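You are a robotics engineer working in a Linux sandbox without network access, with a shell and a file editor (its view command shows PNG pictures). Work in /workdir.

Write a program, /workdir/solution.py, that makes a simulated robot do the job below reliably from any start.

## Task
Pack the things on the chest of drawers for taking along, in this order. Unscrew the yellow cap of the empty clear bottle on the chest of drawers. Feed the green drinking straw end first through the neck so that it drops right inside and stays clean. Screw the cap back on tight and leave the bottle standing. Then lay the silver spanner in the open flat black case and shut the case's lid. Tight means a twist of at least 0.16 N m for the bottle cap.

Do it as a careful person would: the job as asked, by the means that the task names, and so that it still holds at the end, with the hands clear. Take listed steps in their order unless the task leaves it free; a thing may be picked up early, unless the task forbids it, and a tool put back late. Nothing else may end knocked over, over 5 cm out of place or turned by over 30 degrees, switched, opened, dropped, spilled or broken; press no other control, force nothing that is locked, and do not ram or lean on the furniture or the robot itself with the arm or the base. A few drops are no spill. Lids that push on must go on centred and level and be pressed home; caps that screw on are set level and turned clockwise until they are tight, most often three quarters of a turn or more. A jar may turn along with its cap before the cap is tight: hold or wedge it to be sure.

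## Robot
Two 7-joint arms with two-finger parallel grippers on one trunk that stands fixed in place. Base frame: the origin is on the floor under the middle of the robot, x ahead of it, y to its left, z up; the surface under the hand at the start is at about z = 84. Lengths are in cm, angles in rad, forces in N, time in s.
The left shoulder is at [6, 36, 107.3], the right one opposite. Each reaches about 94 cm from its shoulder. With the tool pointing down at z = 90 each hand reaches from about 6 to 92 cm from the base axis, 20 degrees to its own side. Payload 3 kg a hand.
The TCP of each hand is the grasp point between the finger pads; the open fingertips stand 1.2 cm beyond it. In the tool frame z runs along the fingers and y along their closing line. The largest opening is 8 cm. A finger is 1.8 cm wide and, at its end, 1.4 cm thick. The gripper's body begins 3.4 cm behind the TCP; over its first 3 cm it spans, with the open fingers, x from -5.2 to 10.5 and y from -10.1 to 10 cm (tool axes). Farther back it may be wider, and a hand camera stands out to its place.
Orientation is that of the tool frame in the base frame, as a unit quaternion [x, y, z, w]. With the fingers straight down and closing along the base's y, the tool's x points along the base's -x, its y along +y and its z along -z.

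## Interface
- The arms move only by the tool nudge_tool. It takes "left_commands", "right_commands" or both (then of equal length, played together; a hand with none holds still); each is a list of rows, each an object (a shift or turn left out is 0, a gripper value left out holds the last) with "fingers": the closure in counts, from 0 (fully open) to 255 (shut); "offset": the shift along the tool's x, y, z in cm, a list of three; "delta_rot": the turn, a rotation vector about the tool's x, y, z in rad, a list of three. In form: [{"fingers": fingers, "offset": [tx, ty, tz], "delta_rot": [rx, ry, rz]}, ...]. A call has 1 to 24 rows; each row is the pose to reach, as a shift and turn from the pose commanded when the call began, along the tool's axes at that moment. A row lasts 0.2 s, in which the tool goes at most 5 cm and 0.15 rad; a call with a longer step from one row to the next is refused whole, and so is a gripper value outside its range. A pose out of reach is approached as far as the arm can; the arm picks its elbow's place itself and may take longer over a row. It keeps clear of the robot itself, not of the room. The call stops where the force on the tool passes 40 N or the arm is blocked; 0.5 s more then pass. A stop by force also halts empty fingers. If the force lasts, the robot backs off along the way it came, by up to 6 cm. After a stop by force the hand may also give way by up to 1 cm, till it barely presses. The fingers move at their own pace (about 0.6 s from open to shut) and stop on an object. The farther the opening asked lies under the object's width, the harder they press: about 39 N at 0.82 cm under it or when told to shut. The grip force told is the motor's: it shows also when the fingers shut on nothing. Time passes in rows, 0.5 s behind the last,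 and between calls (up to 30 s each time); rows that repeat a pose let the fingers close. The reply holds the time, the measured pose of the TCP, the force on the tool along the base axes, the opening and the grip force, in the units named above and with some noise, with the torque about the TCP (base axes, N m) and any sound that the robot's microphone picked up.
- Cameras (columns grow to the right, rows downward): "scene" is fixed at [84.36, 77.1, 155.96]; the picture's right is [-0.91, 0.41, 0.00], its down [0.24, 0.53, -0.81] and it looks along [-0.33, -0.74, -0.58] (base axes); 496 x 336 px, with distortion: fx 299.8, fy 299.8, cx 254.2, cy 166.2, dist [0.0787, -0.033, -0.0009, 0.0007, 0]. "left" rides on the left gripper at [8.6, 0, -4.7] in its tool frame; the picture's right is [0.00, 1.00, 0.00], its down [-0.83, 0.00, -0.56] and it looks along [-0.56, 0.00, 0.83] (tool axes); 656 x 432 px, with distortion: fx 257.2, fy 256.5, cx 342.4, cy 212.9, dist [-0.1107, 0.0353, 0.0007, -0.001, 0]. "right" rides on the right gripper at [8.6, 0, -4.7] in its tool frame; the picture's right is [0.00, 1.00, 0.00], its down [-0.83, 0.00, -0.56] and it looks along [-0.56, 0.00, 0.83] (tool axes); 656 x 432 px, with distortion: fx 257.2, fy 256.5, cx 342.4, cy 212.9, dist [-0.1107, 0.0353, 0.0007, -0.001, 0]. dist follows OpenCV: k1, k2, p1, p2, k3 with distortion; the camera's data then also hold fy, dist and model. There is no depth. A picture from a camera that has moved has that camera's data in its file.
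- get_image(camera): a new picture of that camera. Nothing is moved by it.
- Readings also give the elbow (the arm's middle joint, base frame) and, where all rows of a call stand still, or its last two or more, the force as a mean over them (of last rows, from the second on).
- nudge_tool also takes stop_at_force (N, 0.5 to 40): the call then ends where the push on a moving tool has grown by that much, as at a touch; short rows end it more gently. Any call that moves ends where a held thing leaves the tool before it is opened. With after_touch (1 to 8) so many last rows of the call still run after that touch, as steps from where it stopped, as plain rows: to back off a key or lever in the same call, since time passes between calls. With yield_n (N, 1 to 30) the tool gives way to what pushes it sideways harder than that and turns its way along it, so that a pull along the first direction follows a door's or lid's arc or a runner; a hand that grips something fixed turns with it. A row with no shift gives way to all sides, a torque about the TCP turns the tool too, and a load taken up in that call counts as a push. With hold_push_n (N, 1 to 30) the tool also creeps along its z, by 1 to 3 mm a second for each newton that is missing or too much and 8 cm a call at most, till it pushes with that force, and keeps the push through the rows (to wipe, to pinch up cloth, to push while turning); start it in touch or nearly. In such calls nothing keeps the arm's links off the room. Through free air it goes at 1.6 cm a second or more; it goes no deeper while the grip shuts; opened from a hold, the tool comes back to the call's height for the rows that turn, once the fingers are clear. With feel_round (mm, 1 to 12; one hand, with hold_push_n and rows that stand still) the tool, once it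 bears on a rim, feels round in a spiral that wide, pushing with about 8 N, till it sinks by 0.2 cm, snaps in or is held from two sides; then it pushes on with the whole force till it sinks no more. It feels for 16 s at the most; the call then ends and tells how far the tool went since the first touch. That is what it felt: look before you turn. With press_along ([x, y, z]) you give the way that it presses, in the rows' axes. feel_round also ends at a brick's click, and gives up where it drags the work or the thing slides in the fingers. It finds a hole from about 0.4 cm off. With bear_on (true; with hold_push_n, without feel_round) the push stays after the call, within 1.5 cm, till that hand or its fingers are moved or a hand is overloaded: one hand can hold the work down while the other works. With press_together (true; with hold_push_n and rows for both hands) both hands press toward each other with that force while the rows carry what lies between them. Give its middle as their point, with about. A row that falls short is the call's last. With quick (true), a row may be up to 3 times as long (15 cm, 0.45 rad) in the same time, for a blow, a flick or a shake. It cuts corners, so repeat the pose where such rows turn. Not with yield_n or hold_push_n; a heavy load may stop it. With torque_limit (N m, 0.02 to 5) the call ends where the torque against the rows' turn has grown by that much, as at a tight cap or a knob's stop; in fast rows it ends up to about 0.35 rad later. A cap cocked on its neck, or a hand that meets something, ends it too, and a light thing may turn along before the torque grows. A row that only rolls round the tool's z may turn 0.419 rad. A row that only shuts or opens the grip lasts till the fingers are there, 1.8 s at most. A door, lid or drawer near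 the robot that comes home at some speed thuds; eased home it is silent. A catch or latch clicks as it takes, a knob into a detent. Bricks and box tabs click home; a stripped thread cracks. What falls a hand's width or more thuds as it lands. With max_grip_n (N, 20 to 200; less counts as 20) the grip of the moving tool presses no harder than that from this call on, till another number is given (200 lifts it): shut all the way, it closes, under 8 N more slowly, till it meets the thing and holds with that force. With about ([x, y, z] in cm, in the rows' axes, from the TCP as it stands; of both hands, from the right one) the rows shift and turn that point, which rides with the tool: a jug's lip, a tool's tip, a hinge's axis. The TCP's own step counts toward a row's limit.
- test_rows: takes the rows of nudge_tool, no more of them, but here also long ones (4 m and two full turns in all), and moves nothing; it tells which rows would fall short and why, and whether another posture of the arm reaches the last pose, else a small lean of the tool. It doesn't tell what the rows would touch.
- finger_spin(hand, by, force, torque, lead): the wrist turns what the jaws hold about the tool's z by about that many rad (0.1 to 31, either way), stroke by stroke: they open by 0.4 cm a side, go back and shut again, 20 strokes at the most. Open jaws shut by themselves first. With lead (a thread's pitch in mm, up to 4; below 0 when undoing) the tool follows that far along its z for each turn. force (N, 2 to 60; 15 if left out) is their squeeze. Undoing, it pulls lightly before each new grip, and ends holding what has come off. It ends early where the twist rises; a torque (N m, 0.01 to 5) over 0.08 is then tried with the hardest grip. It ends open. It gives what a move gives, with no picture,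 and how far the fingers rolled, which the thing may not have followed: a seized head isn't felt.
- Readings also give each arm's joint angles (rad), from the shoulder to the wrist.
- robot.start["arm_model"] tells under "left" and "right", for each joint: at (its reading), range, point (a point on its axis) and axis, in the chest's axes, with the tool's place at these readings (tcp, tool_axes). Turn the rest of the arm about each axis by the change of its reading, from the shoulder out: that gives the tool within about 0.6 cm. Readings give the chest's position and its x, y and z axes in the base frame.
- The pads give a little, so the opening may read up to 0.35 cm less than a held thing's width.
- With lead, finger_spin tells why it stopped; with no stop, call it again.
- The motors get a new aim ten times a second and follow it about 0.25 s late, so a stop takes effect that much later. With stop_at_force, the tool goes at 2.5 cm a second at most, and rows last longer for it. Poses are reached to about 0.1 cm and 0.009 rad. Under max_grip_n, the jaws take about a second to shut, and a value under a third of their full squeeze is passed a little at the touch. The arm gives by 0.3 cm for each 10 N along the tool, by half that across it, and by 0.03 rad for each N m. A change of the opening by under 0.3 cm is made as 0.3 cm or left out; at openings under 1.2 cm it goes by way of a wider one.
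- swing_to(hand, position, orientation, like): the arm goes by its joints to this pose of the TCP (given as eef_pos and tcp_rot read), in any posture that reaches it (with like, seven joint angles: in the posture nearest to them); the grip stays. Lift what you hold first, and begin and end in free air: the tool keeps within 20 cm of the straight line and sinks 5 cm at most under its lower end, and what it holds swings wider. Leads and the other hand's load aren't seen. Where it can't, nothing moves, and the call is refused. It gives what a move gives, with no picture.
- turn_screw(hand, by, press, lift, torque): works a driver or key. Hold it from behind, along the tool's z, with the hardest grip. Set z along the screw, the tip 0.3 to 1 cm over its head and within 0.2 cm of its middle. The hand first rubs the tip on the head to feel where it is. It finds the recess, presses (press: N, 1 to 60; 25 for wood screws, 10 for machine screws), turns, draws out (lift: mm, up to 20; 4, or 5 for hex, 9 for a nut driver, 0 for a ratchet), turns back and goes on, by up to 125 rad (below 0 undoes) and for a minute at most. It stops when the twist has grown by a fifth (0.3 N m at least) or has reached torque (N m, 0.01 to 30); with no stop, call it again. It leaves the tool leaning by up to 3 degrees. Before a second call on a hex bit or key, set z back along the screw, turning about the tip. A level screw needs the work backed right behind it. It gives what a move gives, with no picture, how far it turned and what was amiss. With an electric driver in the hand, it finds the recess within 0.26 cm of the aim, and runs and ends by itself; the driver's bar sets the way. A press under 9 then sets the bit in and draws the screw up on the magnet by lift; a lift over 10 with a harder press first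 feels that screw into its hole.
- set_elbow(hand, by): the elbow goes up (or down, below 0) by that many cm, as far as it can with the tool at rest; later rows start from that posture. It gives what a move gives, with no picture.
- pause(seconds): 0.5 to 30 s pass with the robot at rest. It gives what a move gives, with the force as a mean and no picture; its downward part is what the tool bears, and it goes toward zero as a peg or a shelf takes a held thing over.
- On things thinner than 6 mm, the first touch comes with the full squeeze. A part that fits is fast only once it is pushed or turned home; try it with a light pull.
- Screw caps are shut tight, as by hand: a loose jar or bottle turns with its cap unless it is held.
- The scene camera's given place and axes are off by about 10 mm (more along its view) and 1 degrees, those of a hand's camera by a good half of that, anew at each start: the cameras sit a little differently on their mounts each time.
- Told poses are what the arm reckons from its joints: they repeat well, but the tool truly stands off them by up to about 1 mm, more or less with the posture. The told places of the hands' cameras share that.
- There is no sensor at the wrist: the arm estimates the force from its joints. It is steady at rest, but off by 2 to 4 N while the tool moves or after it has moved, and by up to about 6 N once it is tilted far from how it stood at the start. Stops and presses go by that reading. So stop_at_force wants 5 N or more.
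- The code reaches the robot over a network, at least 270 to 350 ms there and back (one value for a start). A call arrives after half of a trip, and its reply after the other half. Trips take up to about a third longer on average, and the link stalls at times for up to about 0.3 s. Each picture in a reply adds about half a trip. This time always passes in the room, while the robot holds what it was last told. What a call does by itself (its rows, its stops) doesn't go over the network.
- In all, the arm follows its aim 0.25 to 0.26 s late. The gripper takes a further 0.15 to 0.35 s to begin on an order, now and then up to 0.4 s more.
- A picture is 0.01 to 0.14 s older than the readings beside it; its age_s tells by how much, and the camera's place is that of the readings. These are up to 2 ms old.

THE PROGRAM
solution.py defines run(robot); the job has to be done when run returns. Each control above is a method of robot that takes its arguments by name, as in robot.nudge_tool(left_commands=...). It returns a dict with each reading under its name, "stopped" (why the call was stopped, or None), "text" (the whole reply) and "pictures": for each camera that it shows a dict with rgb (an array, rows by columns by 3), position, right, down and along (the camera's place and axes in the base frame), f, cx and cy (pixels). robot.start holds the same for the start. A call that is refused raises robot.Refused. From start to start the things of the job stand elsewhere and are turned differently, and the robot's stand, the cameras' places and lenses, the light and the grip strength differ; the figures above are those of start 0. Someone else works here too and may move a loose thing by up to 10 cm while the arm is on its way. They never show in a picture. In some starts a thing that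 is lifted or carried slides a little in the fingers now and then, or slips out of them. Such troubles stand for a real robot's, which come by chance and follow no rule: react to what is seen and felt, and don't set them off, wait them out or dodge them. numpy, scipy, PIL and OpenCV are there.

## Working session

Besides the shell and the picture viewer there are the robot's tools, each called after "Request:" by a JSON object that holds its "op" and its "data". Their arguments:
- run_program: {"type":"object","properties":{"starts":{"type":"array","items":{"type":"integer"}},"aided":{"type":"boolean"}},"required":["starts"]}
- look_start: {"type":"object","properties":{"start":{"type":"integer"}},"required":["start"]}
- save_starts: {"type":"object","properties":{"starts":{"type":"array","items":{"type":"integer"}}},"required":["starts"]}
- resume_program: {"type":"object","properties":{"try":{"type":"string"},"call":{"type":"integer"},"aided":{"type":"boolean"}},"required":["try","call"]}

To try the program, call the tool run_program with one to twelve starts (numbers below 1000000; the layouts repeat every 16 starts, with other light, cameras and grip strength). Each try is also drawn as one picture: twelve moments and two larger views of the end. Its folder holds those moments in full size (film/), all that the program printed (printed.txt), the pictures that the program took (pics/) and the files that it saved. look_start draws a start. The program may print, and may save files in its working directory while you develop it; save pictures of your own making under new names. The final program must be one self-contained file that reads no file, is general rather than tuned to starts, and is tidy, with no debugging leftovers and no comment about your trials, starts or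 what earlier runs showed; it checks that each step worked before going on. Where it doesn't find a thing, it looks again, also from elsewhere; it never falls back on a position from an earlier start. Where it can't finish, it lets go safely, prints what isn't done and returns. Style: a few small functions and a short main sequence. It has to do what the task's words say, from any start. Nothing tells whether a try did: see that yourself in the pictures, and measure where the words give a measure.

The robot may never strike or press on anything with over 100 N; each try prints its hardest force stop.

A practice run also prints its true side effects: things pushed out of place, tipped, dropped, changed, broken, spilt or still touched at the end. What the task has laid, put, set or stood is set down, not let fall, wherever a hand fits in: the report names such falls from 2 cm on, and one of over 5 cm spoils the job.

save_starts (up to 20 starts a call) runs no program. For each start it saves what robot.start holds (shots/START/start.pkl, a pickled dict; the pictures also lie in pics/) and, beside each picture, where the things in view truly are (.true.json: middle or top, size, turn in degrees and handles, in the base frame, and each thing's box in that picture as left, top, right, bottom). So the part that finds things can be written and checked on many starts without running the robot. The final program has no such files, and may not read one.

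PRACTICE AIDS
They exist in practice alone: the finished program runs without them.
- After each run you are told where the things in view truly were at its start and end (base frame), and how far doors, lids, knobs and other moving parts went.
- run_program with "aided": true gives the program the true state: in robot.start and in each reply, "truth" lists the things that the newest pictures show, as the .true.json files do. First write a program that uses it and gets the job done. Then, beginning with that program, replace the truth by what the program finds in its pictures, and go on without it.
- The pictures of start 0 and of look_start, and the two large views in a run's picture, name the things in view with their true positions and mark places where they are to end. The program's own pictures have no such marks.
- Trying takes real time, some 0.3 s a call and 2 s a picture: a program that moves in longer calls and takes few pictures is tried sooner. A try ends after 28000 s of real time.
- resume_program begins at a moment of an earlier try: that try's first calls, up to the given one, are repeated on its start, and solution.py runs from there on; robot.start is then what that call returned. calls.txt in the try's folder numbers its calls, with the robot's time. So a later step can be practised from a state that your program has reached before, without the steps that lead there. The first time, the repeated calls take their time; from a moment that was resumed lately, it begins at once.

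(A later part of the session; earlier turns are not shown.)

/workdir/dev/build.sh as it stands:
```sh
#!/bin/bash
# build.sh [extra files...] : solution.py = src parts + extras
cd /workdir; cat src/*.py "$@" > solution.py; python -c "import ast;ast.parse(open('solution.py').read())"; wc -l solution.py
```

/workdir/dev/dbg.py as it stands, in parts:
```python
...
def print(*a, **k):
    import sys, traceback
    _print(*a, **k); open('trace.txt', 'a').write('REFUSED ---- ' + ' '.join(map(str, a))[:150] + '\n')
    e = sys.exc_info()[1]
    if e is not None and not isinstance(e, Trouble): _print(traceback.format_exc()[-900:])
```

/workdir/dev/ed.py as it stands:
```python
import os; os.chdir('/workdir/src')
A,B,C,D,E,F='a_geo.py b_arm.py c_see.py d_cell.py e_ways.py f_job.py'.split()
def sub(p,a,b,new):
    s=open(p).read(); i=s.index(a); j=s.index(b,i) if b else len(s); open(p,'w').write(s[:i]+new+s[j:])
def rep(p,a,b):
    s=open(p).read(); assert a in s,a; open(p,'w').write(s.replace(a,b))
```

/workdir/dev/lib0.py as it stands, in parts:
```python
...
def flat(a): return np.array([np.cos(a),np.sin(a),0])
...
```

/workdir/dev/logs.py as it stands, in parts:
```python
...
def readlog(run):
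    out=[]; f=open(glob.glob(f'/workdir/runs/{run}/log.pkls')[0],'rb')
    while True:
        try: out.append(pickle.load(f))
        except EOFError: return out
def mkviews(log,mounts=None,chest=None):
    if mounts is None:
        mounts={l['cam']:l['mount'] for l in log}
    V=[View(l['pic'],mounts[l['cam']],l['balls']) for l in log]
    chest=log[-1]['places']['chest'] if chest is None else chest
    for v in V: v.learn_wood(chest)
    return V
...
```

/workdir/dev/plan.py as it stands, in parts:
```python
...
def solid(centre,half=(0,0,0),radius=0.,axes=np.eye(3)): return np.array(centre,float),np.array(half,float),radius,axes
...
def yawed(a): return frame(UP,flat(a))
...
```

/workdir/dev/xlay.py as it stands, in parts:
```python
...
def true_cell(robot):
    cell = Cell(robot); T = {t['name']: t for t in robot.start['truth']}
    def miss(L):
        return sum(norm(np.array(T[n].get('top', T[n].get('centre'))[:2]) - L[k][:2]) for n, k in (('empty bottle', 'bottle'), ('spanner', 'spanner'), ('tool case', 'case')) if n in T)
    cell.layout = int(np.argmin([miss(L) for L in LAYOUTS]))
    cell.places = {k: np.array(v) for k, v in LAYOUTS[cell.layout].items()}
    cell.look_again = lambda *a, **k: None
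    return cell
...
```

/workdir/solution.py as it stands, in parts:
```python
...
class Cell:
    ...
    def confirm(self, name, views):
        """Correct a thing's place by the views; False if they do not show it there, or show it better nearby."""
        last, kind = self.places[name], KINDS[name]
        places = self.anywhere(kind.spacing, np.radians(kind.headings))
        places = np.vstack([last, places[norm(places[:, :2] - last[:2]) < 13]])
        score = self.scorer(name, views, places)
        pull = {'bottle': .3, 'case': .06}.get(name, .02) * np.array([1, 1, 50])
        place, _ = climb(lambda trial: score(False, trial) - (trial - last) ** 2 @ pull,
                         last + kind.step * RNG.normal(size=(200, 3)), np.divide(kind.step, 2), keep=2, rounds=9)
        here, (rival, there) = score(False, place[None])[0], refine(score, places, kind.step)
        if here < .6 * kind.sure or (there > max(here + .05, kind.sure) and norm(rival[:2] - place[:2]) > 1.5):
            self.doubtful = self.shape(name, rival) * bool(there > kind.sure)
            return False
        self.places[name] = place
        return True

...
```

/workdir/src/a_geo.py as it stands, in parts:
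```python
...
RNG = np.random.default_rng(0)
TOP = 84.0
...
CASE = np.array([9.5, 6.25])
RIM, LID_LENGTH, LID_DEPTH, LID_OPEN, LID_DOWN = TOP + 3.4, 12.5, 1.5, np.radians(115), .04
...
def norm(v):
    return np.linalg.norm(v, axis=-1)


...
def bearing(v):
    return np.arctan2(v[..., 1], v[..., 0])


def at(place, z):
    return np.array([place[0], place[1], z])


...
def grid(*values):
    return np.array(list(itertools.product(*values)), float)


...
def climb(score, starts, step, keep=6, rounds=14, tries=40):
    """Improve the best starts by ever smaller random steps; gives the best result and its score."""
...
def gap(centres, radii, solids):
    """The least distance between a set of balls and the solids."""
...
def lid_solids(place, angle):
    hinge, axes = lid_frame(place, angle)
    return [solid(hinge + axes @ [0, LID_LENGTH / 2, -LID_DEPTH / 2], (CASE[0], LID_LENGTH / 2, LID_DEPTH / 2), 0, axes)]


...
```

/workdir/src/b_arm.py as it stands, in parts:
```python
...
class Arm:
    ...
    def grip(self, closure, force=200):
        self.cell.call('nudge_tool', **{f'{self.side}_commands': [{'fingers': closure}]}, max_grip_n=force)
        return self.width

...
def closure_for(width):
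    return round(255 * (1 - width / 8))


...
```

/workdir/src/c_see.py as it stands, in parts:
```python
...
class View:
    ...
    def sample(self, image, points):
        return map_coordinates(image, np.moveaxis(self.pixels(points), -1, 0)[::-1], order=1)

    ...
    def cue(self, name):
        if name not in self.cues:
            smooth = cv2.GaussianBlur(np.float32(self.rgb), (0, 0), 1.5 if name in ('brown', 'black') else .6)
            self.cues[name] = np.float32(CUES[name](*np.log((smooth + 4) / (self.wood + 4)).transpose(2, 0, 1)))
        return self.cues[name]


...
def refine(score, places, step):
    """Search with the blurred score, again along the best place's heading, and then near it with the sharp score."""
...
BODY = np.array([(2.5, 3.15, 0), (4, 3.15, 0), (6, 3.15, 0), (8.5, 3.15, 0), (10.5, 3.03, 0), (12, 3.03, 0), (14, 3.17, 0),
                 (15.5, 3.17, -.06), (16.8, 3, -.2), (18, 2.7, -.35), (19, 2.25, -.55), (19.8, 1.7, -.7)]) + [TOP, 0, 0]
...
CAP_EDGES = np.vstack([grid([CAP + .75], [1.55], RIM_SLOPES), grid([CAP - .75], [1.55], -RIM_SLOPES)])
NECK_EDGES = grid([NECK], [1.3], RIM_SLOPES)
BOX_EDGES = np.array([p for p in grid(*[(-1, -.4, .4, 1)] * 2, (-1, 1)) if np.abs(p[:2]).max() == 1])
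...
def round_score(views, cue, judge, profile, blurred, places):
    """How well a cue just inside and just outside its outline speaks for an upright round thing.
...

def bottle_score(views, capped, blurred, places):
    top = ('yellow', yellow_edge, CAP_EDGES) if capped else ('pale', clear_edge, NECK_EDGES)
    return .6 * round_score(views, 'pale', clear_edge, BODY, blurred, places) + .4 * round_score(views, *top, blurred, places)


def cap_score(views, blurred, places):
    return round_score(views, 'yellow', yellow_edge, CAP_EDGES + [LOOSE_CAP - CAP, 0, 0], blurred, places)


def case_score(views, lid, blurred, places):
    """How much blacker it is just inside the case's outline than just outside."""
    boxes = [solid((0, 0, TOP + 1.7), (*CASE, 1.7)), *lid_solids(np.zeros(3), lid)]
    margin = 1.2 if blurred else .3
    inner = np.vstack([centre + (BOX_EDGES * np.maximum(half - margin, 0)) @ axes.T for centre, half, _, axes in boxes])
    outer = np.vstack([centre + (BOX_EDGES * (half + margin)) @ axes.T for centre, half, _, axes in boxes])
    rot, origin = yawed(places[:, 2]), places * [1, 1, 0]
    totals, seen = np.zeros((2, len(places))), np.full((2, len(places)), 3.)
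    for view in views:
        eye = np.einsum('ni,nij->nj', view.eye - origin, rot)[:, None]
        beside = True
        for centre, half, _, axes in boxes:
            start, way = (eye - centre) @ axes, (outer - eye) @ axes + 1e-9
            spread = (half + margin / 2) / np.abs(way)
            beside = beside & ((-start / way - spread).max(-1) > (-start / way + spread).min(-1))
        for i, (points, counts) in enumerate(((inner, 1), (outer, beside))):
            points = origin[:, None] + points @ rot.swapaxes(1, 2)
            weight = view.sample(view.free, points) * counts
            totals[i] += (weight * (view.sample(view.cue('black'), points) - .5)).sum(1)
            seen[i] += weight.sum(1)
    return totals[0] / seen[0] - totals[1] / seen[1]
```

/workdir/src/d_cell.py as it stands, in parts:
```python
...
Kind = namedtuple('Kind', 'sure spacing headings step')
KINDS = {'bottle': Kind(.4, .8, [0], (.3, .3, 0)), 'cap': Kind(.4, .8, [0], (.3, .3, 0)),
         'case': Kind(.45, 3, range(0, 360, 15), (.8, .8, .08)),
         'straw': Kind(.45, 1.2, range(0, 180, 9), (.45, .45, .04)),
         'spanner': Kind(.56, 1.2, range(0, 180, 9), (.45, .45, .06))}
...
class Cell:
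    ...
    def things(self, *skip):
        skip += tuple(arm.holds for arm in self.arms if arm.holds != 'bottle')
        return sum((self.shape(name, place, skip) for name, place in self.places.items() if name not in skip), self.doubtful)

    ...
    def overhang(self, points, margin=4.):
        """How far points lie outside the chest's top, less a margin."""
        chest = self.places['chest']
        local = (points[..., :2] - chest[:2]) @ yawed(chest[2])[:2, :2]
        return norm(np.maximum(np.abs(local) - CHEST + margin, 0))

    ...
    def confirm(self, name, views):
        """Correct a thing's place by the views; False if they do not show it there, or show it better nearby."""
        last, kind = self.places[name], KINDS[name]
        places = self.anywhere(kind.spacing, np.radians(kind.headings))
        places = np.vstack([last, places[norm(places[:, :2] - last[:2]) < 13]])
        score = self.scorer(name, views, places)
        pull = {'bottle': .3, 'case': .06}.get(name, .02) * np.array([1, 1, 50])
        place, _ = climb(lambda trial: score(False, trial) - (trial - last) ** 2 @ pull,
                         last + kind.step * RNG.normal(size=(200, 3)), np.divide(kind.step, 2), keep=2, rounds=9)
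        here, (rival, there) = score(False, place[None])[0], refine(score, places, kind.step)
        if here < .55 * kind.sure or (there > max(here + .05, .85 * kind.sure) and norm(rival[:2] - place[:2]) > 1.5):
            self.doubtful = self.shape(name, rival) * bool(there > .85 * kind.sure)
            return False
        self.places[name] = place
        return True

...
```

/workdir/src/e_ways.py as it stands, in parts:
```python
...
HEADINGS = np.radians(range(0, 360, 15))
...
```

View /workdir/dev/s.png

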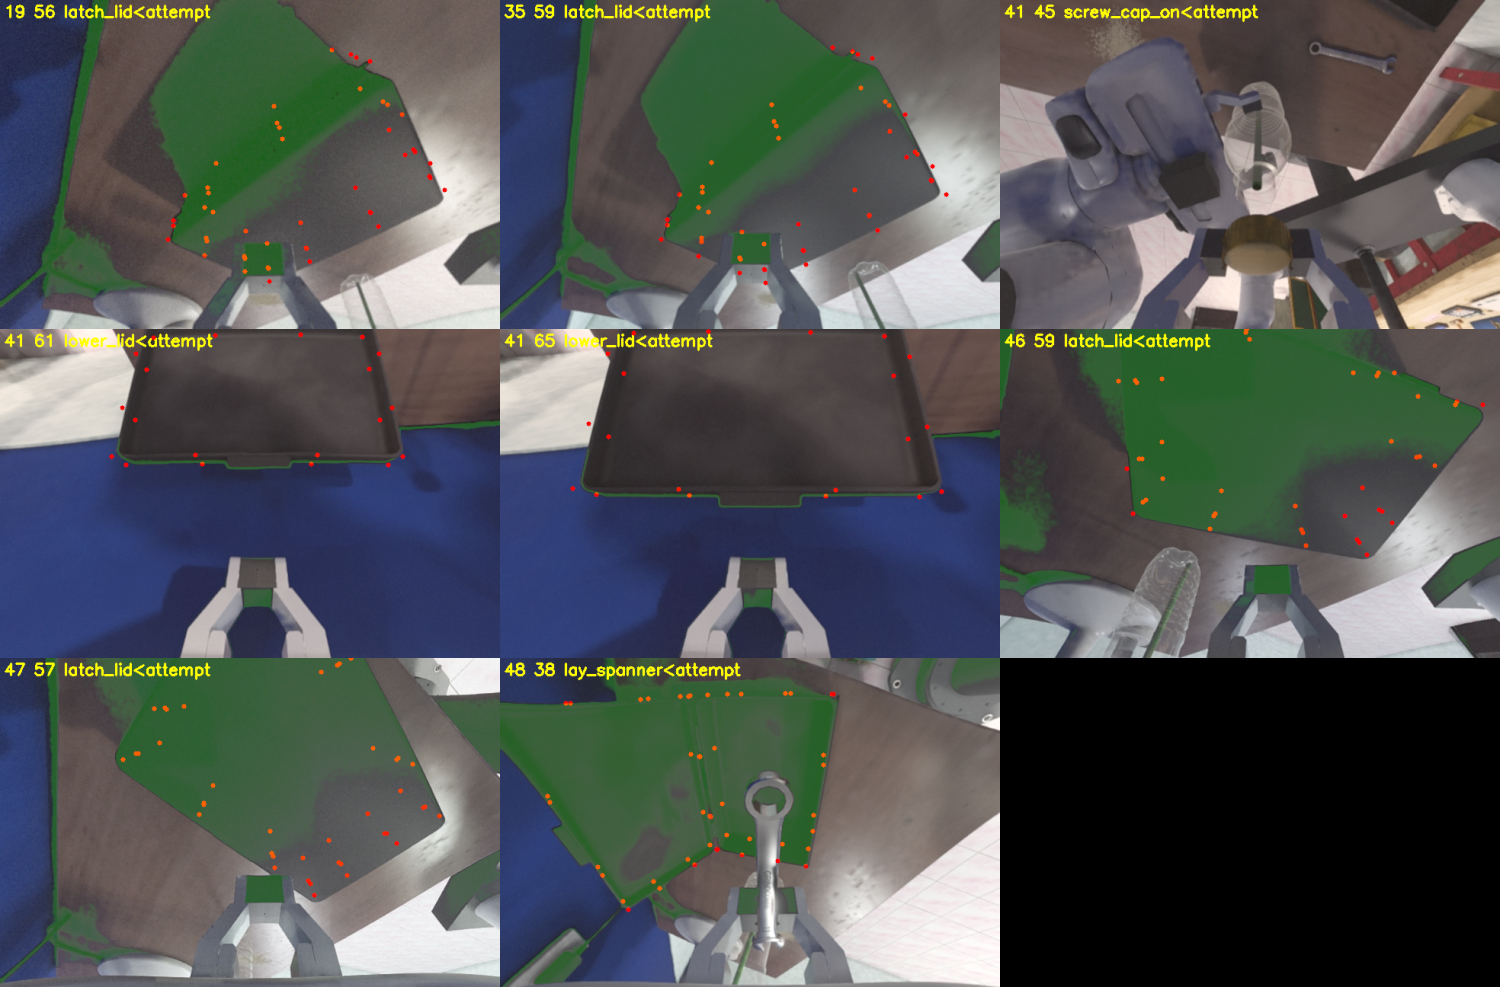

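```bash
cd /workdir/dev; python - <<'E'
from ed import *
rep(D,"'bottle': Kind(.4, .8","'bottle': Kind(.32, .8")
rep(D,"here < .55 * kind.sure or (there > max(here + .05, .85 * kind.sure)","here < .6 * kind.sure or (there > max(here + .05, kind.sure)")
rep(D,"bool(there > .85 * kind.sure)","bool(there > kind.sure)")
sub(C,'def bottle_score','def cap_score','''def bottle_score(views, capped, blurred, places):
    body = round_score(views, 'pale', clear_edge, BODY, blurred, places)
    if capped:
        return .6 * body + .4 * round_score(views, 'yellow', yellow_edge, CAP_EDGES, blurred, places)
    return .5 * body + .3 * round_score(views, 'pale', clear_edge, NECK_EDGES, blurred, places)


''')
sub(C,'def case_score',None,'''def case_score(views, lid, blurred, places):
    """How much blacker and darker it is just inside the case's outline than just outside."""
    boxes = [solid((0, 0, TOP + 1.7), (*CASE, 1.7)), *lid_solids(np.zeros(3), lid)]
    margin = 1.2 if blurred else .35
    inner = np.vstack([centre + (BOX_EDGES * np.maximum(half - margin, 0)) @ axes.T for centre, half, _, axes in boxes])
    outer = np.vstack([centre + (BOX_EDGES * (half + margin)) @ axes.T for centre, half, _, axes in boxes])
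    rot, origin = yawed(places[:, 2]), places * [1, 1, 0]
    points = origin[:, None] + np.stack([inner, outer])[:, None] @ rot.swapaxes(1, 2)
    total, seen = 0, 3
    for view in views:
        eye = np.einsum('ni,nij->nj', view.eye - origin, rot)[:, None]
        beside = True
        for centre, half, _, axes in boxes:
            start, way = (eye - centre) @ axes, (outer - eye) @ axes + 1e-9
            spread = (half + margin / 2) / np.abs(way)
            beside = beside & ((-start / way - spread).max(-1) > (-start / way + spread).min(-1))
        free, black, light = (view.sample(image, points) for image in (view.free, view.cue('black'), view.cue('light')))
        weights = np.array([free[0], free[1] * beside, free[0] * free[1] * beside])
        shown = [black[0] - .5, .5 - black[1], np.tanh(GAIN * (light[1] - light[0]))]
        total, seen = total + (weights * shown).sum(-1), seen + weights.sum(-1)
    return MIX @ (total / seen)
''')
rep(C,"    'pale':","    'light': lambda r, g, b: np.maximum(r, b - .25),\n    'pale':")
E
cat > t_case.py <<'E'
from logs import *
import logs
D=[];S=[]
for run in sorted(glob.glob('/workdir/runs/033*/log.pkls')):
    run=run.split('/')[-2]; log=readlog(run); M={l['cam']:l['mount'] for l in log}
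    def tp(l): t=l['truth']['tool case lid']; yaw=bearing(-np.array(t['axis'])); return at(np.array(t['pivot'])-6.4*yawed(yaw)[:,1],yaw),t
    S.append(('survey',[v for v,l in zip(mkviews(log[:15],M),log) if l['cam']!='scene'],tp(log[14])[0],LID_OPEN))
    for i,l in enumerate(log):
        if i<15: continue
        p,t=tp(l)
        if l['tag'].startswith('look_again') and any(k in l['tag'] for k in('lid','case','approach<lay')) and t['t']==l['read']['t']: D.append((run[9:],i,mkviews([l]),p,l['lid']))
        if 'look_at_lid' in l['tag'] and 'look_at_lid' in log[i-2]['tag']: S.append(('shut',mkviews(log[i-2:i+1]),p,LID_DOWN))
print(len(D)); off=grid(np.arange(-12,12.1,3),np.arange(-12,12.1,3),HEADINGS); off=off[norm(off[:,:2])<13]+[.7,.9,.1]; st=KINDS['case'].step
for logs.GAIN,w in eval(sys.argv[1]):
    logs.MIX=np.array([1-w,1-w,w]); R=[]
    for run,i,V,p,lid in D:
        sc=partial(case_score,V,lid)
        q,here=climb(lambda t:sc(False,t)-(t-p)**2@[.06,.06,3],p+RNG.normal(size=(100,3))*st,np.divide(st,2),keep=2,rounds=8)
        r,there=refine(lambda b,t:sc(b,t)-9*(norm((t-p)[:,:2])<1.7),p+off,st)
        R.append((lid<1,here,there,norm((q-p)[:2]),np.percentile(sc(False,p+off[::24]*[1,1,0]),95)))
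    R=np.array(R); print(logs.GAIN,w)
    for name,m in(('open',R[:,0]==0),('shut',R[:,0]==1)):
        print('  ',name,m.sum(),'here',np.percentile(R[m,1],[0,5,20,50]),'rival',np.percentile(R[m,2],[50,100]),'margin',np.percentile(R[m,1]-R[m,2],[0,5,20,50]),'err',np.percentile(R[m,3],[50,95,100]),'bg',np.percentile(R[m,4],[50,95]))
    for kind in('survey','shut'):
        R=[]
        for k,V,p,lid in S:
            if k==kind:
                q,s=refine(partial(case_score,V,lid),p+off,st); R.append((s,norm((q-p)[:2]),max(refine(partial(case_score,V,a),p+off[::5]*[.2,.2,0],st)[1] for a in(.7,1.4))))
        print('  ',kind,np.min(R,0),np.median(R,0),np.max(R,0))
E
time python t_case.py "[(5,0),(5,.5),(5,.75)]"
```

```text
73
5 0
   open 46 here [0.14 0.44 0.67 0.77] rival [0.64 0.79] margin [-0.17 -0.11  0.02  0.12] err [0.28 0.68 0.95] bg [0.28 0.35]
   shut 27 here [0.39 0.45 0.54 0.64] rival [0.57 0.75] margin [-0.17 -0.13 -0.05  0.04] err [0.24 0.57 0.64] bg [0.23 0.3 ]
   survey [0.57 0.06 0.3 ] [0.71 0.18 0.5 ] [0.77 0.34 0.63]
   shut [0.57 0.06 0.42] [0.73 0.3  0.52] [0.76 0.48 0.6 ]
5 0.5
   open 46 here [0.44 0.5  0.66 0.77] rival [0.61 0.75] margin [-0.09 -0.    0.08  0.13] err [0.26 0.71 0.72] bg [0.25 0.36]
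   shut 27 here [0.48 0.59 0.61 0.66] rival [0.55 0.67] margin [-0.03 -0.02  0.04  0.1 ] err [0.19 0.61 0.78] bg [0.27 0.34]
   survey [0.68 0.05 0.35] [0.75 0.18 0.54] [0.82 0.35 0.67]
   shut [0.68 0.04 0.43] [0.77 0.18 0.53] [0.78 0.48 0.54]
5 0.75
   open 46 here [0.52 0.6  0.67 0.77] rival [0.61 0.76] margin [-0.06 -0.04  0.07  0.14] err [0.25 0.69 0.74] bg [0.26 0.4 ]
   shut 27 here [0.53 0.59 0.65 0.7 ] rival [0.58 0.67] margin [-0.02  0.02  0.07  0.12] err [0.2  0.43 0.61] bg [0.27 0.36]
   survey [0.74 0.1  0.41] [0.79 0.16 0.57] [0.86 0.46 0.7 ]
   shut [0.74 0.06 0.47] [0.79 0.21 0.52] [0.8  0.49 0.55]
real	3m59.963s
user	4m4.637s
sys	0m0.960s
```

```bash
cd /workdir/dev; python - <<'E'
from ed import *
rep(C,"GAIN *","5 *"); rep(C,"MIX @","[.3, .3, .7] @")
rep(D,"'case': Kind(.45","'case': Kind(.6")
E
cat > inject.py <<'E'

# ---- fault injection
_run = run
def run(robot):
    layout = true_cell(robot).layout
    fault = FAULTS.get(layout); done = []; rng = np.random.default_rng(layout + SEED)
    G = globals()
    def shift(cell, name):
        real = cell.places[name]
        for _ in range(2000):
            p = real + rng.uniform(4, 10) * flat(rng.uniform(0, 6.3))
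            r = {'bottle': 4.5, 'case': 10, 'straw': 4, 'spanner': 6}[name]
            if cell.overhang(p, r) == 0 and gap(at(p, TOP + 2)[None], r, cell.things(name, 'chest')) > 0: break
        cell.places[name] = p; cell.work_spot = None if cell.work_spot is None else cell.places['bottle']
        print('INJECT', name, (real - p)[:2].round(1))
    def wrap(fn, when, act, after=False):
        old = G[fn]
        def new(cell, *a, **k):
            hit = not done and when(cell, *a)
            if hit: done.append(1)
            if hit and not after: act(cell, *a)
            r = old(cell, *a, **k)
            if hit and after: act(cell, *a)
            return r
        new.__name__ = fn; G[fn] = new
    def drop(name, n):
        old = Arm.swing; count = []
        def swing(self, postures):
            r = old(self, postures)
            if r and self.holds == name:
                count.append(1)
                if len(count) == n:
                    print('INJECT drop', name, self.pos); self.grip(100); self.grip(255 if name != 'straw' else closure_for(.6))
            return r
        Arm.swing = swing
    yes = lambda *a: True
    if fault == 'b1': wrap('approach', lambda c, a, o: o.thing == 'bottle', lambda c, *a: shift(c, 'bottle'))
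    if fault == 'b2': wrap('pick_straw', yes, lambda c, *a: shift(c, 'bottle'), True)
    if fault == 'b3': wrap('screw_cap_on', yes, lambda c, *a: shift(c, 'bottle'))
    if fault == 's': wrap('pick_straw', yes, lambda c, *a: shift(c, 'straw'))
    if fault == 'sp': wrap('pick_spanner', yes, lambda c, *a: shift(c, 'spanner'))
    if fault == 'c1': wrap('pick_spanner', yes, lambda c, *a: shift(c, 'case'), True)
    if fault == 'c2': wrap('lower_lid', yes, lambda c, *a: shift(c, 'case'))
    if fault and fault[0] == 'd': drop(fault[2:], int(fault[1]))
    _run(robot)
E
echo "SEED=0; FAULTS={1:'b1',2:'b2',4:'b3',5:'s',6:'c1',8:'c2',3:'d1straw',12:'d1cap',9:'d1spanner',10:'d1spanner',11:'sp',7:'d2straw'}" > f1.py; ./build.sh dev/dbg.py dev/xlay.py dev/f1.py dev/inject.py
```

```text
1605 solution.py
```

Request:
{"op": "run_program", "data": {"starts": [49,50,51,52,53,54,55,56,57,58,59,60], "aided": true}}

```text
start 49: the program ran to its end; ended at 429 s after 208 calls; force stops 0; side effects: none; picture: runs/035_start49/film.png
truly, at the start (base frame, cm): empty bottle middle [83.2, -7.7, 95.2], turned -27.0 degrees; drinking straw middle [77.6, 21.0, 84.3], turned 135.0 degrees; spare bottle top [83.2, -7.7, 84.4], turned -27.0 degrees; spanner middle [41.7, -4.8, 84.3], turned -120.0 degrees; tool case top [58.3, -17.0, 84.4], turned -40.0 degrees; tool case lid middle [65.0, -9.1, 92.8], turned to 115.0 degrees (shut 0.0, open 115.0)
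truly, at the end (base frame, cm): empty bottle middle [83.5, -7.8, 95.2], turned -33.0 degrees; drinking straw middle [83.5, -8.0, 95.1], turned 130.0 degrees; spare bottle top [83.5, -7.8, 84.4], turned -33.0 degrees; spanner middle [56.9, -18.3, 84.7], turned 140.0 degrees; tool case lid middle [58.4, -17.0, 88.6], turned to -0.0 degrees (shut 0.0, open 115.0); tool case middle [58.5, -17.0, 85.7], turned -40.0 degrees; bottle cap middle [83.5, -7.8, 106.0], turned 0.0 degrees
truly, parts that move: tool case lid turns from 0 (shut) to 115 (open) degrees: 115 at the start, -0 to 115 on the way, -0 at the end; desk fan vanes turns from 0 (shut) to 180 (open) degrees: 0 at the start, 0 to 0 on the way, 0 at the end; top chest drawer slides from 0 (shut) to 343 (open) mm: 0 at the start, 0 to 0 on the way, 0 at the end; desk fan speed dial turns from 0 (shut) to 120 (open) degrees: 0 at the start, 0 to 0 on the way, 0 at the end
INJECT bottle [ 5.2 -2.7]
unscrew_cap: the bottle has moved
latch_lid: the case has moved
Done.

start 50: the program ran to its end; ended at 354 s after 161 calls; force stops 0; side effects: none; picture: runs/035_start50/film.png
truly, at the start (base frame, cm): empty bottle middle [74.8, -8.8, 95.2], turned 48.0 degrees; drinking straw middle [81.1, 17.5, 84.3], turned 135.0 degrees; spare bottle top [74.8, -8.8, 84.4], turned 48.0 degrees; spanner middle [56.7, -1.0, 84.3], turned 127.0 degrees; tool case top [62.8, -23.9, 84.4], turned 147.0 degrees; tool case lid middle [57.2, -32.6, 92.8], turned to 115.0 degrees (shut 0.0, open 115.0); bottle cap middle [74.8, -8.8, 106.0], turned 48.0 degrees
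truly, at the end (base frame, cm): empty bottle middle [74.2, -8.7, 95.2], turned 47.0 degrees; drinking straw middle [73.9, -8.4, 95.1], turned 154.0 degrees; spare bottle top [74.2, -8.7, 84.4], turned 47.0 degrees; tool case top [62.8, -23.9, 84.4], turned 147.0 degrees; tool case lid middle [62.8, -23.8, 88.6], turned to -0.0 degrees (shut 0.0, open 115.0); bottle cap middle [74.2, -8.7, 106.0], turned -131.0 degrees; tool case middle [62.8, -23.9, 85.7], turned 147.0 degrees; desk fan plug middle [102.3, -9.0, 104.0], turned -135.0 degrees; top chest drawer middle [77.4, 7.4, 71.4], slid to 0.0 (shut 0.0, open 34.3)
truly, parts that move: tool case lid turns from 0 (shut) to 115 (open) degrees: 115 at the start, -0 to 115 on the way, -0 at the end; desk fan vanes turns from 0 (shut) to 180 (open) degrees: 0 at the start, 0 to 0 on the way, 0 at the end; top chest drawer slides from 0 (shut) to 343 (open) mm: 0 at the start, 0 to 0 on the way, 0 at the end; desk fan speed dial turns from 0 (shut) to 120 (open) degrees: 0 at the start, 0 to 0 on the way, 0 at the end; second chest drawer slides from 0 (shut) to 343 (open) mm: 0 at the start, 0 to 0 on the way, 0 at the end
INJECT bottle [ 1.7 -5.3]
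feed_straw: the bottle has moved
Done.

start 51: the program ran to its end; ended at 412 s after 200 calls; force stops 0; side effects: none; picture: runs/035_start51/film.png
truly, at the start (base frame, cm): empty bottle middle [58.3, 11.4, 95.2], turned -76.0 degrees; drinking straw middle [77.6, 21.0, 84.3], turned 135.0 degrees; spare bottle top [58.3, 11.4, 84.4], turned -76.0 degrees; spanner middle [44.3, -4.1, 84.3], turned -121.0 degrees; tool case top [67.8, -9.7, 84.4], turned 36.0 degrees; tool case lid middle [61.8, -1.3, 92.8], turned to 115.0 degrees (shut 0.0, open 115.0); bottle cap middle [58.3, 11.4, 106.0], turned -76.0 degrees; desk fan vanes middle [95.3, 22.6, 110.5], turned to 0.0 degrees (shut 0.0, open 180.0)
truly, at the end (base frame, cm): empty bottle middle [58.2, 11.5, 95.2], turned -76.0 degrees; drinking straw middle [73.4, 14.9, 84.3], turned 156.0 degrees; spare bottle top [58.2, 11.5, 84.4], turned -76.0 degrees; spanner middle [69.3, -11.0, 84.7], turned -142.0 degrees; tool case lid middle [68.0, -9.9, 88.6], turned to -0.0 degrees (shut 0.0, open 115.0); tool case middle [68.0, -9.8, 85.7], turned 36.0 degrees; bottle cap middle [58.2, 11.5, 106.0], turned -106.0 degrees; desk fan plug middle [98.8, -5.5, 104.0], turned -135.0 degrees; desk fan cord middle [101.4, 0.9, 87.8]; desk fan middle [98.7, 20.2, 103.9], turned -125.0 degrees; desk fan vanes middle [95.3, 22.6, 110.5], turned to 0.0 degrees (shut 0.0, open 180.0)
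truly, parts that move: tool case lid turns from 0 (shut) to 115 (open) degrees: 115 at the start, -0 to 115 on the way, -0 at the end; desk fan vanes turns from 0 (shut) to 180 (open) degrees: 0 at the start, 0 to 0 on the way, 0 at the end; top chest drawer slides from 0 (shut) to 343 (open) mm: 0 at the start, 0 to 0 on the way, 0 at the end; desk fan speed dial turns from 0 (shut) to 120 (open) degrees: 0 at the start, 0 to 0 on the way, 0 at the end
INJECT drop straw [ 65.24   5.55 108.84]
feed_straw: the straw is not to be seen in the hand
feed_straw: the straw is not to be seen
Done.

start 52: the program ran to its end; ended at 345 s after 158 calls; force stops 0; side effects: none; picture: runs/035_start52/film.png
truly, at the start (base frame, cm): empty bottle middle [69.3, 3.0, 95.2], turned 24.0 degrees; drinking straw middle [77.6, 21.0, 84.3], turned 135.0 degrees; spare bottle top [69.3, 3.0, 84.4], turned 24.0 degrees; spanner middle [55.2, -2.3, 84.3], turned 41.0 degrees; tool case top [65.5, -15.2, 84.4], turned -55.0 degrees; tool case lid middle [74.0, -9.2, 92.8], turned to 115.0 degrees (shut 0.0, open 115.0); bottle cap middle [69.3, 3.0, 106.0], turned 24.0 degrees; desk fan vanes middle [95.3, 22.6, 110.5], turned to 0.0 degrees (shut 0.0, open 180.0)
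truly, at the end (base frame, cm): empty bottle middle [69.7, 2.6, 95.2], turned 24.0 degrees; drinking straw middle [69.5, 2.9, 95.1], turned 172.0 degrees; spare bottle top [69.7, 2.6, 84.4], turned 24.0 degrees; tool case lid middle [65.3, -15.3, 88.6], turned to -0.0 degrees (shut 0.0, open 115.0); tool case middle [65.3, -15.3, 85.7], turned -55.0 degrees; bottle cap middle [69.7, 2.6, 106.0], turned -141.0 degrees; desk fan plug middle [98.8, -5.5, 104.0], turned -135.0 degrees; top chest drawer middle [73.9, 11.0, 71.4], slid to 0.0 (shut 0.0, open 34.3)
truly, parts that move: tool case lid turns from 0 (shut) to 115 (open) degrees: 115 at the start, -0 to 115 on the way, -0 at the end; desk fan vanes turns from 0 (shut) to 180 (open) degrees: 0 at the start, 0 to 0 on the way, 0 at the end; top chest drawer slides from 0 (shut) to 343 (open) mm: 0 at the start, 0 to 0 on the way, 0 at the end; desk fan speed dial turns from 0 (shut) to 120 (open) degrees: 0 at the start, 0 to 0 on the way, 0 at the end; second chest drawer slides from 0 (shut) to 343 (open) mm: 0 at the start, 0 to 0 on the way, 0 at the end
INJECT bottle [-8.6 -4.8]
screw_cap_on: the bottle has moved
Done.

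start 53: the program ran to its end; ended at 388 s after 176 calls; force stops 0; side effects: none; picture: runs/035_start53/film.png
truly, at the start (base frame, cm): empty bottle middle [70.6, 0.2, 95.2], turned 111.0 degrees; drinking straw middle [74.0, 24.5, 84.3], turned 135.0 degrees; spare bottle top [70.6, 0.2, 84.4], turned 111.0 degrees; spanner middle [54.9, 4.3, 84.3], turned 67.0 degrees; tool case top [60.0, -18.6, 84.4], turned 16.0 degrees; tool case lid middle [57.1, -8.7, 92.8], turned to 115.0 degrees (shut 0.0, open 115.0); bottle cap middle [70.6, 0.2, 106.0], turned 111.0 degrees
truly, at the end (base frame, cm): empty bottle middle [70.5, 0.4, 95.2], turned 112.0 degrees; drinking straw middle [70.5, 0.4, 95.1], turned -162.0 degrees; spare bottle top [70.5, 0.4, 84.4], turned 112.0 degrees; tool case top [60.1, -18.6, 84.4], turned 16.0 degrees; tool case lid middle [60.1, -18.7, 88.6], turned to -0.0 degrees (shut 0.0, open 115.0); tool case middle [60.1, -18.6, 85.7], turned 16.0 degrees; bottle cap middle [70.5, 0.4, 106.0], turned -67.0 degrees; desk fan plug middle [95.3, -1.9, 104.0], turned -135.0 degrees
truly, parts that move: tool case lid turns from 0 (shut) to 115 (open) degrees: 115 at the start, -0 to 115 on the way, -0 at the end; desk fan vanes turns from 0 (shut) to 180 (open) degrees: 0 at the start, 0 to 0 on the way, 0 at the end; top chest drawer slides from 0 (shut) to 343 (open) mm: 0 at the start, 0 to 0 on the way, 0 at the end; desk fan speed dial turns from 0 (shut) to 120 (open) degrees: 0 at the start, 0 to 0 on the way, 0 at the end; second chest drawer slides from 0 (shut) to 343 (open) mm: 0 at the start, 0 to 0 on the way, 0 at the end
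INJECT straw [-3.3  8.2]
feed_straw: the straw has moved
Done.

start 54: the program ran to its end; ended at 405 s after 190 calls; force stops 0; side effects: none; picture: runs/035_start54/film.png
truly, at the start (base frame, cm): empty bottle middle [63.6, 16.3, 95.2], turned 95.0 degrees; drinking straw middle [77.6, 21.0, 84.3], turned 135.0 degrees; spare bottle top [63.6, 16.3, 84.4], turned 95.0 degrees; spanner middle [55.2, 1.3, 84.3], turned 65.0 degrees; tool case top [64.9, -19.9, 84.4], turned 73.0 degrees; tool case lid middle [55.0, -16.9, 92.8], turned to 115.0 degrees (shut 0.0, open 115.0); bottle cap middle [63.6, 16.3, 106.0], turned 95.0 degrees
truly, at the end (base frame, cm): empty bottle middle [63.6, 16.3, 95.2], turned 84.0 degrees; drinking straw middle [63.6, 15.9, 95.1], turned 164.0 degrees; spare bottle top [63.6, 16.3, 84.4], turned 84.0 degrees; tool case top [64.9, -19.9, 84.4], turned 73.0 degrees; tool case lid middle [65.0, -20.0, 88.6], turned to -0.0 degrees (shut 0.0, open 115.0); tool case middle [64.9, -19.9, 85.7], turned 73.0 degrees; desk fan plug middle [98.8, -5.5, 104.0], turned -135.0 degrees; bottle cap middle [63.6, 16.3, 106.0], turned -78.0 degrees; desk fan cord middle [101.4, 0.9, 87.8]; top chest drawer middle [73.9, 11.0, 71.4], slid to 0.0 (shut 0.0, open 34.3)
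truly, parts that move: tool case lid turns from 0 (shut) to 115 (open) degrees: 115 at the start, -0 to 115 on the way, -0 at the end; desk fan vanes turns from 0 (shut) to 180 (open) degrees: 0 at the start, 0 to 0 on the way, 0 at the end; top chest drawer slides from 0 (shut) to 343 (open) mm: 0 at the start, 0 to 0 on the way, 0 at the end; desk fan speed dial turns from 0 (shut) to 120 (open) degrees: 0 at the start, 0 to 0 on the way, 0 at the end; second chest drawer slides from 0 (shut) to 343 (open) mm: 0 at the start, 0 to 0 on the way, 0 at the end
lay_spanner: stopped in row 6 (right hand): the held thing left the tool; the commanded pose is now the measured one
Done.

start 55: the program ran to its end; ended at 556 s after 259 calls; force stops 0; side effects: none; picture: runs/035_start55/film.png
truly, at the start (base frame, cm): empty bottle middle [62.5, 58.1, 95.2], turned 162.0 degrees; drinking straw middle [35.0, 69.7, 84.3], turned 180.0 degrees; spare bottle top [62.5, 58.1, 84.4], turned 162.0 degrees; spanner middle [33.2, 38.8, 84.3], turned 118.0 degrees; tool case top [55.4, 34.4, 84.4], turned -82.0 degrees; tool case lid middle [65.6, 35.9, 92.8], turned to 115.0 degrees (shut 0.0, open 115.0); bottle cap middle [62.5, 58.1, 106.0], turned 162.0 degrees
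truly, at the end (base frame, cm): empty bottle middle [59.7, 58.0, 95.2], turned 161.0 degrees; drinking straw middle [59.8, 58.1, 95.1], turned -23.0 degrees; spare bottle top [59.7, 58.0, 84.4], turned 161.0 degrees; tool case lid middle [55.8, 34.2, 88.6], turned to -0.0 degrees (shut 0.0, open 115.0); tool case middle [55.9, 34.2, 85.7], turned -85.0 degrees; bottle cap middle [59.7, 58.0, 106.0], turned -33.0 degrees; top chest drawer middle [39.5, 60.0, 71.4], slid to 0.0 (shut 0.0, open 34.3); desk fan vanes middle [46.4, 83.3, 110.5], turned to 0.0 degrees (shut 0.0, open 180.0); desk fan plug middle [68.7, 66.0, 104.0], turned -90.0 degrees
truly, parts that move: tool case lid turns from 0 (shut) to 115 (open) degrees: 115 at the start, -0 to 115 on the way, -0 at the end; desk fan vanes turns from 0 (shut) to 180 (open) degrees: 0 at the start, 0 to 0 on the way, 0 at the end; top chest drawer slides from 0 (shut) to 343 (open) mm: 0 at the start, 0 to 0 on the way, 0 at the end; desk fan speed dial turns from 0 (shut) to 120 (open) degrees: 0 at the start, 0 to 0 on the way, 0 at the end; second chest drawer slides from 0 (shut) to 343 (open) mm: 0 at the start, 0 to 0 on the way, 0 at the end
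feed_straw: the fingers have missed the straw
INJECT drop straw [ 37.37  35.38 114.27]
feed_straw: the straw is not to be seen in the hand
put_case_back: the right hand has not got to its aim
Done.

start 56: the program ran to its end; ended at 403 s after 187 calls; force stops 0; side effects: none; picture: runs/035_start56/film.png
truly, at the start (base frame, cm): empty bottle middle [85.2, -3.5, 95.2], turned 158.0 degrees; drinking straw middle [77.6, 21.0, 84.3], turned 135.0 degrees; spare bottle top [85.2, -3.5, 84.4], turned 158.0 degrees; spanner middle [57.1, 4.9, 84.3], turned -87.0 degrees; tool case top [65.7, -16.2, 84.4], turned -24.0 degrees; tool case lid middle [69.9, -6.8, 92.8], turned to 115.0 degrees (shut 0.0, open 115.0)
truly, at the end (base frame, cm): empty bottle middle [84.9, -3.6, 95.2], turned 159.0 degrees; drinking straw middle [84.9, -3.9, 95.1], turned 124.0 degrees; spare bottle top [84.9, -3.6, 84.4], turned 159.0 degrees; tool case lid middle [65.6, -16.5, 88.6], turned to -0.0 degrees (shut 0.0, open 115.0); tool case middle [65.7, -16.4, 85.7], turned -23.0 degrees; bottle cap middle [84.9, -3.6, 106.0], turned 144.0 degrees; desk fan plug middle [98.8, -5.5, 104.0], turned -135.0 degrees
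truly, parts that move: tool case lid turns from 0 (shut) to 115 (open) degrees: 115 at the start, -0 to 115 on the way, -0 at the end; desk fan vanes turns from 0 (shut) to 180 (open) degrees: 0 at the start, 0 to 0 on the way, 0 at the end; top chest drawer slides from 0 (shut) to 343 (open) mm: 0 at the start, 0 to 0 on the way, 0 at the end; desk fan speed dial turns from 0 (shut) to 120 (open) degrees: 0 at the start, 0 to 0 on the way, 0 at the end; second chest drawer slides from 0 (shut) to 343 (open) mm: 0 at the start, 0 to 0 on the way, 0 at the end
INJECT case [-5.9  0.4]
lower_lid: the case has moved
Done.

start 57: the program ran to its end; ended at 419 s after 196 calls; force stops 0; side effects: spanner was dropped, not set down; spanner was let fall 14 cm into its place; picture: runs/035_start57/film.png
truly, at the start (base frame, cm): empty bottle middle [74.0, -1.5, 95.2], turned -146.0 degrees; drinking straw middle [77.6, 21.0, 84.3], turned 135.0 degrees; spare bottle top [74.0, -1.5, 84.4], turned -146.0 degrees; spanner middle [56.8, -9.6, 84.3], turned -129.0 degrees; tool case top [67.0, -17.5, 84.4], turned -140.0 degrees; tool case lid middle [73.7, -25.4, 92.8], turned to 115.0 degrees (shut 0.0, open 115.0); bottle cap middle [74.0, -1.5, 106.0], turned -146.0 degrees
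truly, at the end (base frame, cm): empty bottle middle [74.0, -1.4, 95.2], turned -146.0 degrees; drinking straw middle [73.6, -1.3, 95.1], turned 147.0 degrees; spare bottle top [74.0, -1.4, 84.4], turned -146.0 degrees; spanner middle [65.6, -16.5, 84.7], turned -136.0 degrees; tool case top [66.9, -17.3, 84.4], turned -140.0 degrees; tool case lid middle [66.8, -17.3, 88.6], turned to -0.0 degrees (shut 0.0, open 115.0); tool case middle [66.9, -17.3, 85.7], turned -140.0 degrees; bottle cap middle [74.0, -1.4, 106.0], turned 33.0 degrees; desk fan plug middle [98.8, -5.5, 104.0], turned -135.0 degrees; desk fan cord middle [101.4, 0.9, 87.8]
truly, parts that move: tool case lid turns from 0 (shut) to 115 (open) degrees: 115 at the start, -0 to 115 on the way, -0 at the end; desk fan vanes turns from 0 (shut) to 180 (open) degrees: 0 at the start, 0 to 0 on the way, 0 at the end; top chest drawer slides from 0 (shut) to 343 (open) mm: 0 at the start, 0 to 0 on the way, 0 at the end; desk fan speed dial turns from 0 (shut) to 120 (open) degrees: 0 at the start, 0 to 0 on the way, 0 at the end; second chest drawer slides from 0 (shut) to 343 (open) mm: 0 at the start, 0 to 0 on the way, 0 at the end
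INJECT drop spanner [ 64.66 -14.7  100.1 ]
lay_spanner: the spanner has not met the floor of the case
Done.

start 58: the program ran to its end; ended at 482 s after 235 calls; force stops 0; side effects: none; picture: runs/035_start58/film.png
truly, at the start (base frame, cm): empty bottle middle [63.6, 7.8, 95.2], turned -29.0 degrees; drinking straw middle [81.1, 17.5, 84.3], turned 135.0 degrees; spare bottle top [63.6, 7.8, 84.4], turned -29.0 degrees; spanner middle [75.4, -3.1, 84.3], turned -35.0 degrees; tool case top [69.6, -19.0, 84.4], turned -86.0 degrees; tool case lid middle [80.0, -18.2, 92.8], turned to 115.0 degrees (shut 0.0, open 115.0); bottle cap middle [63.6, 7.8, 106.0], turned -29.0 degrees
truly, at the end (base frame, cm): empty bottle middle [63.7, 7.3, 95.2], turned -33.0 degrees; drinking straw middle [63.8, 7.1, 95.1], turned 150.0 degrees; spare bottle top [63.7, 7.3, 84.4], turned -33.0 degrees; tool case lid middle [68.8, -19.3, 88.6], turned to -0.0 degrees (shut 0.0, open 115.0); tool case middle [68.9, -19.3, 85.7], turned -85.0 degrees; bottle cap middle [63.7, 7.3, 106.0], turned 164.0 degrees; desk fan plug middle [102.3, -9.0, 104.0], turned -135.0 degrees; top chest drawer middle [77.4, 7.4, 71.4], slid to 0.0 (shut 0.0, open 34.3)
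truly, parts that move: tool case lid turns from 0 (shut) to 115 (open) degrees: 115 at the start, -0 to 115 on the way, -0 at the end; desk fan vanes turns from 0 (shut) to 180 (open) degrees: 0 at the start, 0 to 0 on the way, 0 at the end; top chest drawer slides from 0 (shut) to 343 (open) mm: 0 at the start, 0 to 0 on the way, 0 at the end; desk fan speed dial turns from 0 (shut) to 120 (open) degrees: 0 at the start, 0 to 0 on the way, 0 at the end; second chest drawer slides from 0 (shut) to 343 (open) mm: 0 at the start, 0 to 0 on the way, 0 at the end
feed_straw: the fingers have missed the straw
feed_straw: the fingers have missed the straw
feed_straw: the fingers have missed the straw
INJECT drop spanner [74.07 -1.87 98.1 ]
lay_spanner: the spanner has not met the floor of the case
Done.

start 59: the program ran to its end; ended at 283 s after 131 calls; force stops 0; side effects: none; picture: runs/035_start59/film.png
truly, at the start (base frame, cm): empty bottle middle [63.2, 9.5, 95.2], turned 119.0 degrees; drinking straw middle [77.6, 21.0, 84.3], turned 135.0 degrees; spare bottle top [63.2, 9.5, 84.4], turned 119.0 degrees; spanner middle [46.0, -6.4, 84.3], turned 61.0 degrees; tool case top [71.9, -13.6, 84.4], turned 91.0 degrees; tool case lid middle [61.6, -13.8, 92.8], turned to 115.0 degrees (shut 0.0, open 115.0); bottle cap middle [63.2, 9.5, 106.0], turned 119.0 degrees
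truly, at the end (base frame, cm): empty bottle middle [63.0, 9.6, 95.2], turned 111.0 degrees; drinking straw middle [63.1, 9.8, 95.1], turned 135.0 degrees; spare bottle top [63.0, 9.6, 84.4], turned 111.0 degrees; spanner middle [46.0, -6.4, 84.3], turned 61.0 degrees; tool case top [71.9, -13.6, 84.4], turned 91.0 degrees; tool case lid middle [61.6, -13.8, 92.8], turned to 115.0 degrees (shut 0.0, open 115.0); bottle cap middle [63.0, 9.6, 106.0], turned 115.0 degrees; desk fan vanes middle [95.3, 22.6, 110.5], turned to 0.0 degrees (shut 0.0, open 180.0); desk fan plug middle [98.8, -5.5, 104.0], turned -135.0 degrees; tool case middle [71.9, -13.6, 85.7], turned 91.0 degrees; desk fan middle [98.7, 20.2, 103.9], turned -125.0 degrees; desk fan speed dial middle [92.9, 24.3, 88.7], turned to 0.0 degrees (shut 0.0, open 120.0)
truly, parts that move: tool case lid turns from 0 (shut) to 115 (open) degrees: 115 at the start, 115 to 115 on the way, 115 at the end; desk fan vanes turns from 0 (shut) to 180 (open) degrees: 0 at the start, 0 to 0 on the way, 0 at the end; top chest drawer slides from 0 (shut) to 343 (open) mm: 0 at the start, 0 to 0 on the way, 0 at the end; desk fan speed dial turns from 0 (shut) to 120 (open) degrees: 0 at the start, 0 to 0 on the way, 0 at the end
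INJECT spanner [-7.5 -1.4]
lay_spanner: no hand can get at the spanner
lay_spanner: no hand can get at the spanner
lay_spanner: no hand can get at the spanner
lay_spanner: no hand can get at the spanner
lay_spanner: no hand can get at the spanner
lay_spanner: no hand can get at the spanner
lay_spanner: no hand can get at the spanner
lay_spanner: no hand can get at the spanner
Not done: lay_spanner, lower_lid, latch_lid, put_case_back

start 60: the program ran to its end; ended at 510 s after 249 calls; force stops 0; side effects: spare bottle/cap on the floor; spare bottle was pushed out of place; picture: runs/035_start60/film.png
truly, at the start (base frame, cm): empty bottle middle [73.4, -1.7, 95.2], turned -28.0 degrees; drinking straw middle [81.1, 17.5, 84.3], turned 135.0 degrees; spare bottle top [73.4, -1.7, 84.4], turned -28.0 degrees; spanner middle [55.4, -6.2, 84.3], turned 14.0 degrees; tool case top [65.8, -14.8, 84.4], turned -135.0 degrees; tool case lid middle [73.1, -22.2, 92.8], turned to 115.0 degrees (shut 0.0, open 115.0); bottle cap middle [73.4, -1.7, 106.0], turned -28.0 degrees
truly, at the end (base frame, cm): empty bottle middle [61.4, 4.0, 95.2], turned -33.0 degrees; drinking straw middle [61.4, 4.1, 95.1], turned 124.0 degrees; spare bottle top [61.4, 4.0, 84.4], turned -33.0 degrees; spanner middle [55.4, -6.2, 84.3], turned 14.0 degrees; tool case top [65.8, -14.8, 84.4], turned -135.0 degrees; tool case lid middle [73.1, -22.2, 92.8], turned to 115.0 degrees (shut 0.0, open 115.0); tool case middle [65.8, -14.8, 85.7], turned -135.0 degrees; top chest drawer middle [77.4, 7.4, 71.4], slid to 0.0 (shut 0.0, open 34.3); desk fan speed dial middle [96.5, 20.7, 88.7], turned to 0.0 degrees (shut 0.0, open 120.0); desk fan vanes middle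 [98.8, 19.1, 110.5], turned to 0.0 degrees (shut 0.0, open 180.0); desk fan plug middle [102.3, -9.0, 104.0], turned -135.0 degrees; desk fan middle [102.2, 16.7, 103.9], turned -125.0 degrees; desk fan cord middle [104.9, -2.7, 87.8]
truly, parts that move: tool case lid turns from 0 (shut) to 115 (open) degrees: 115 at the start, 115 to 115 on the way, 115 at the end; desk fan vanes turns from 0 (shut) to 180 (open) degrees: 0 at the start, 0 to 0 on the way, 0 at the end; top chest drawer slides from 0 (shut) to 343 (open) mm: 0 at the start, 0 to 0 on the way, 0 at the end; desk fan speed dial turns from 0 (shut) to 120 (open) degrees: 0 at the start, 0 to 0 on the way, 0 at the end; second chest drawer slides from 0 (shut) to 343 (open) mm: 0 at the start, 0 to 0 on the way, 0 at the end
INJECT drop cap [ 70.95 -11.03 123.39]
screw_cap_on: the cap has not come off (the jaws are shut, and hold nothing)
screw_cap_on: the cap is not to be seen
screw_cap_on: the cap is not to be seen
screw_cap_on: the cap is not to be seen
screw_cap_on: the cap is not to be seen
screw_cap_on: the cap is not to be seen
screw_cap_on: the cap is not to be seen
screw_cap_on: the cap is not to be seen
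Not done: screw_cap_on, put_bottle_back, lay_spanner, lower_lid, latch_lid, put_case_back
```

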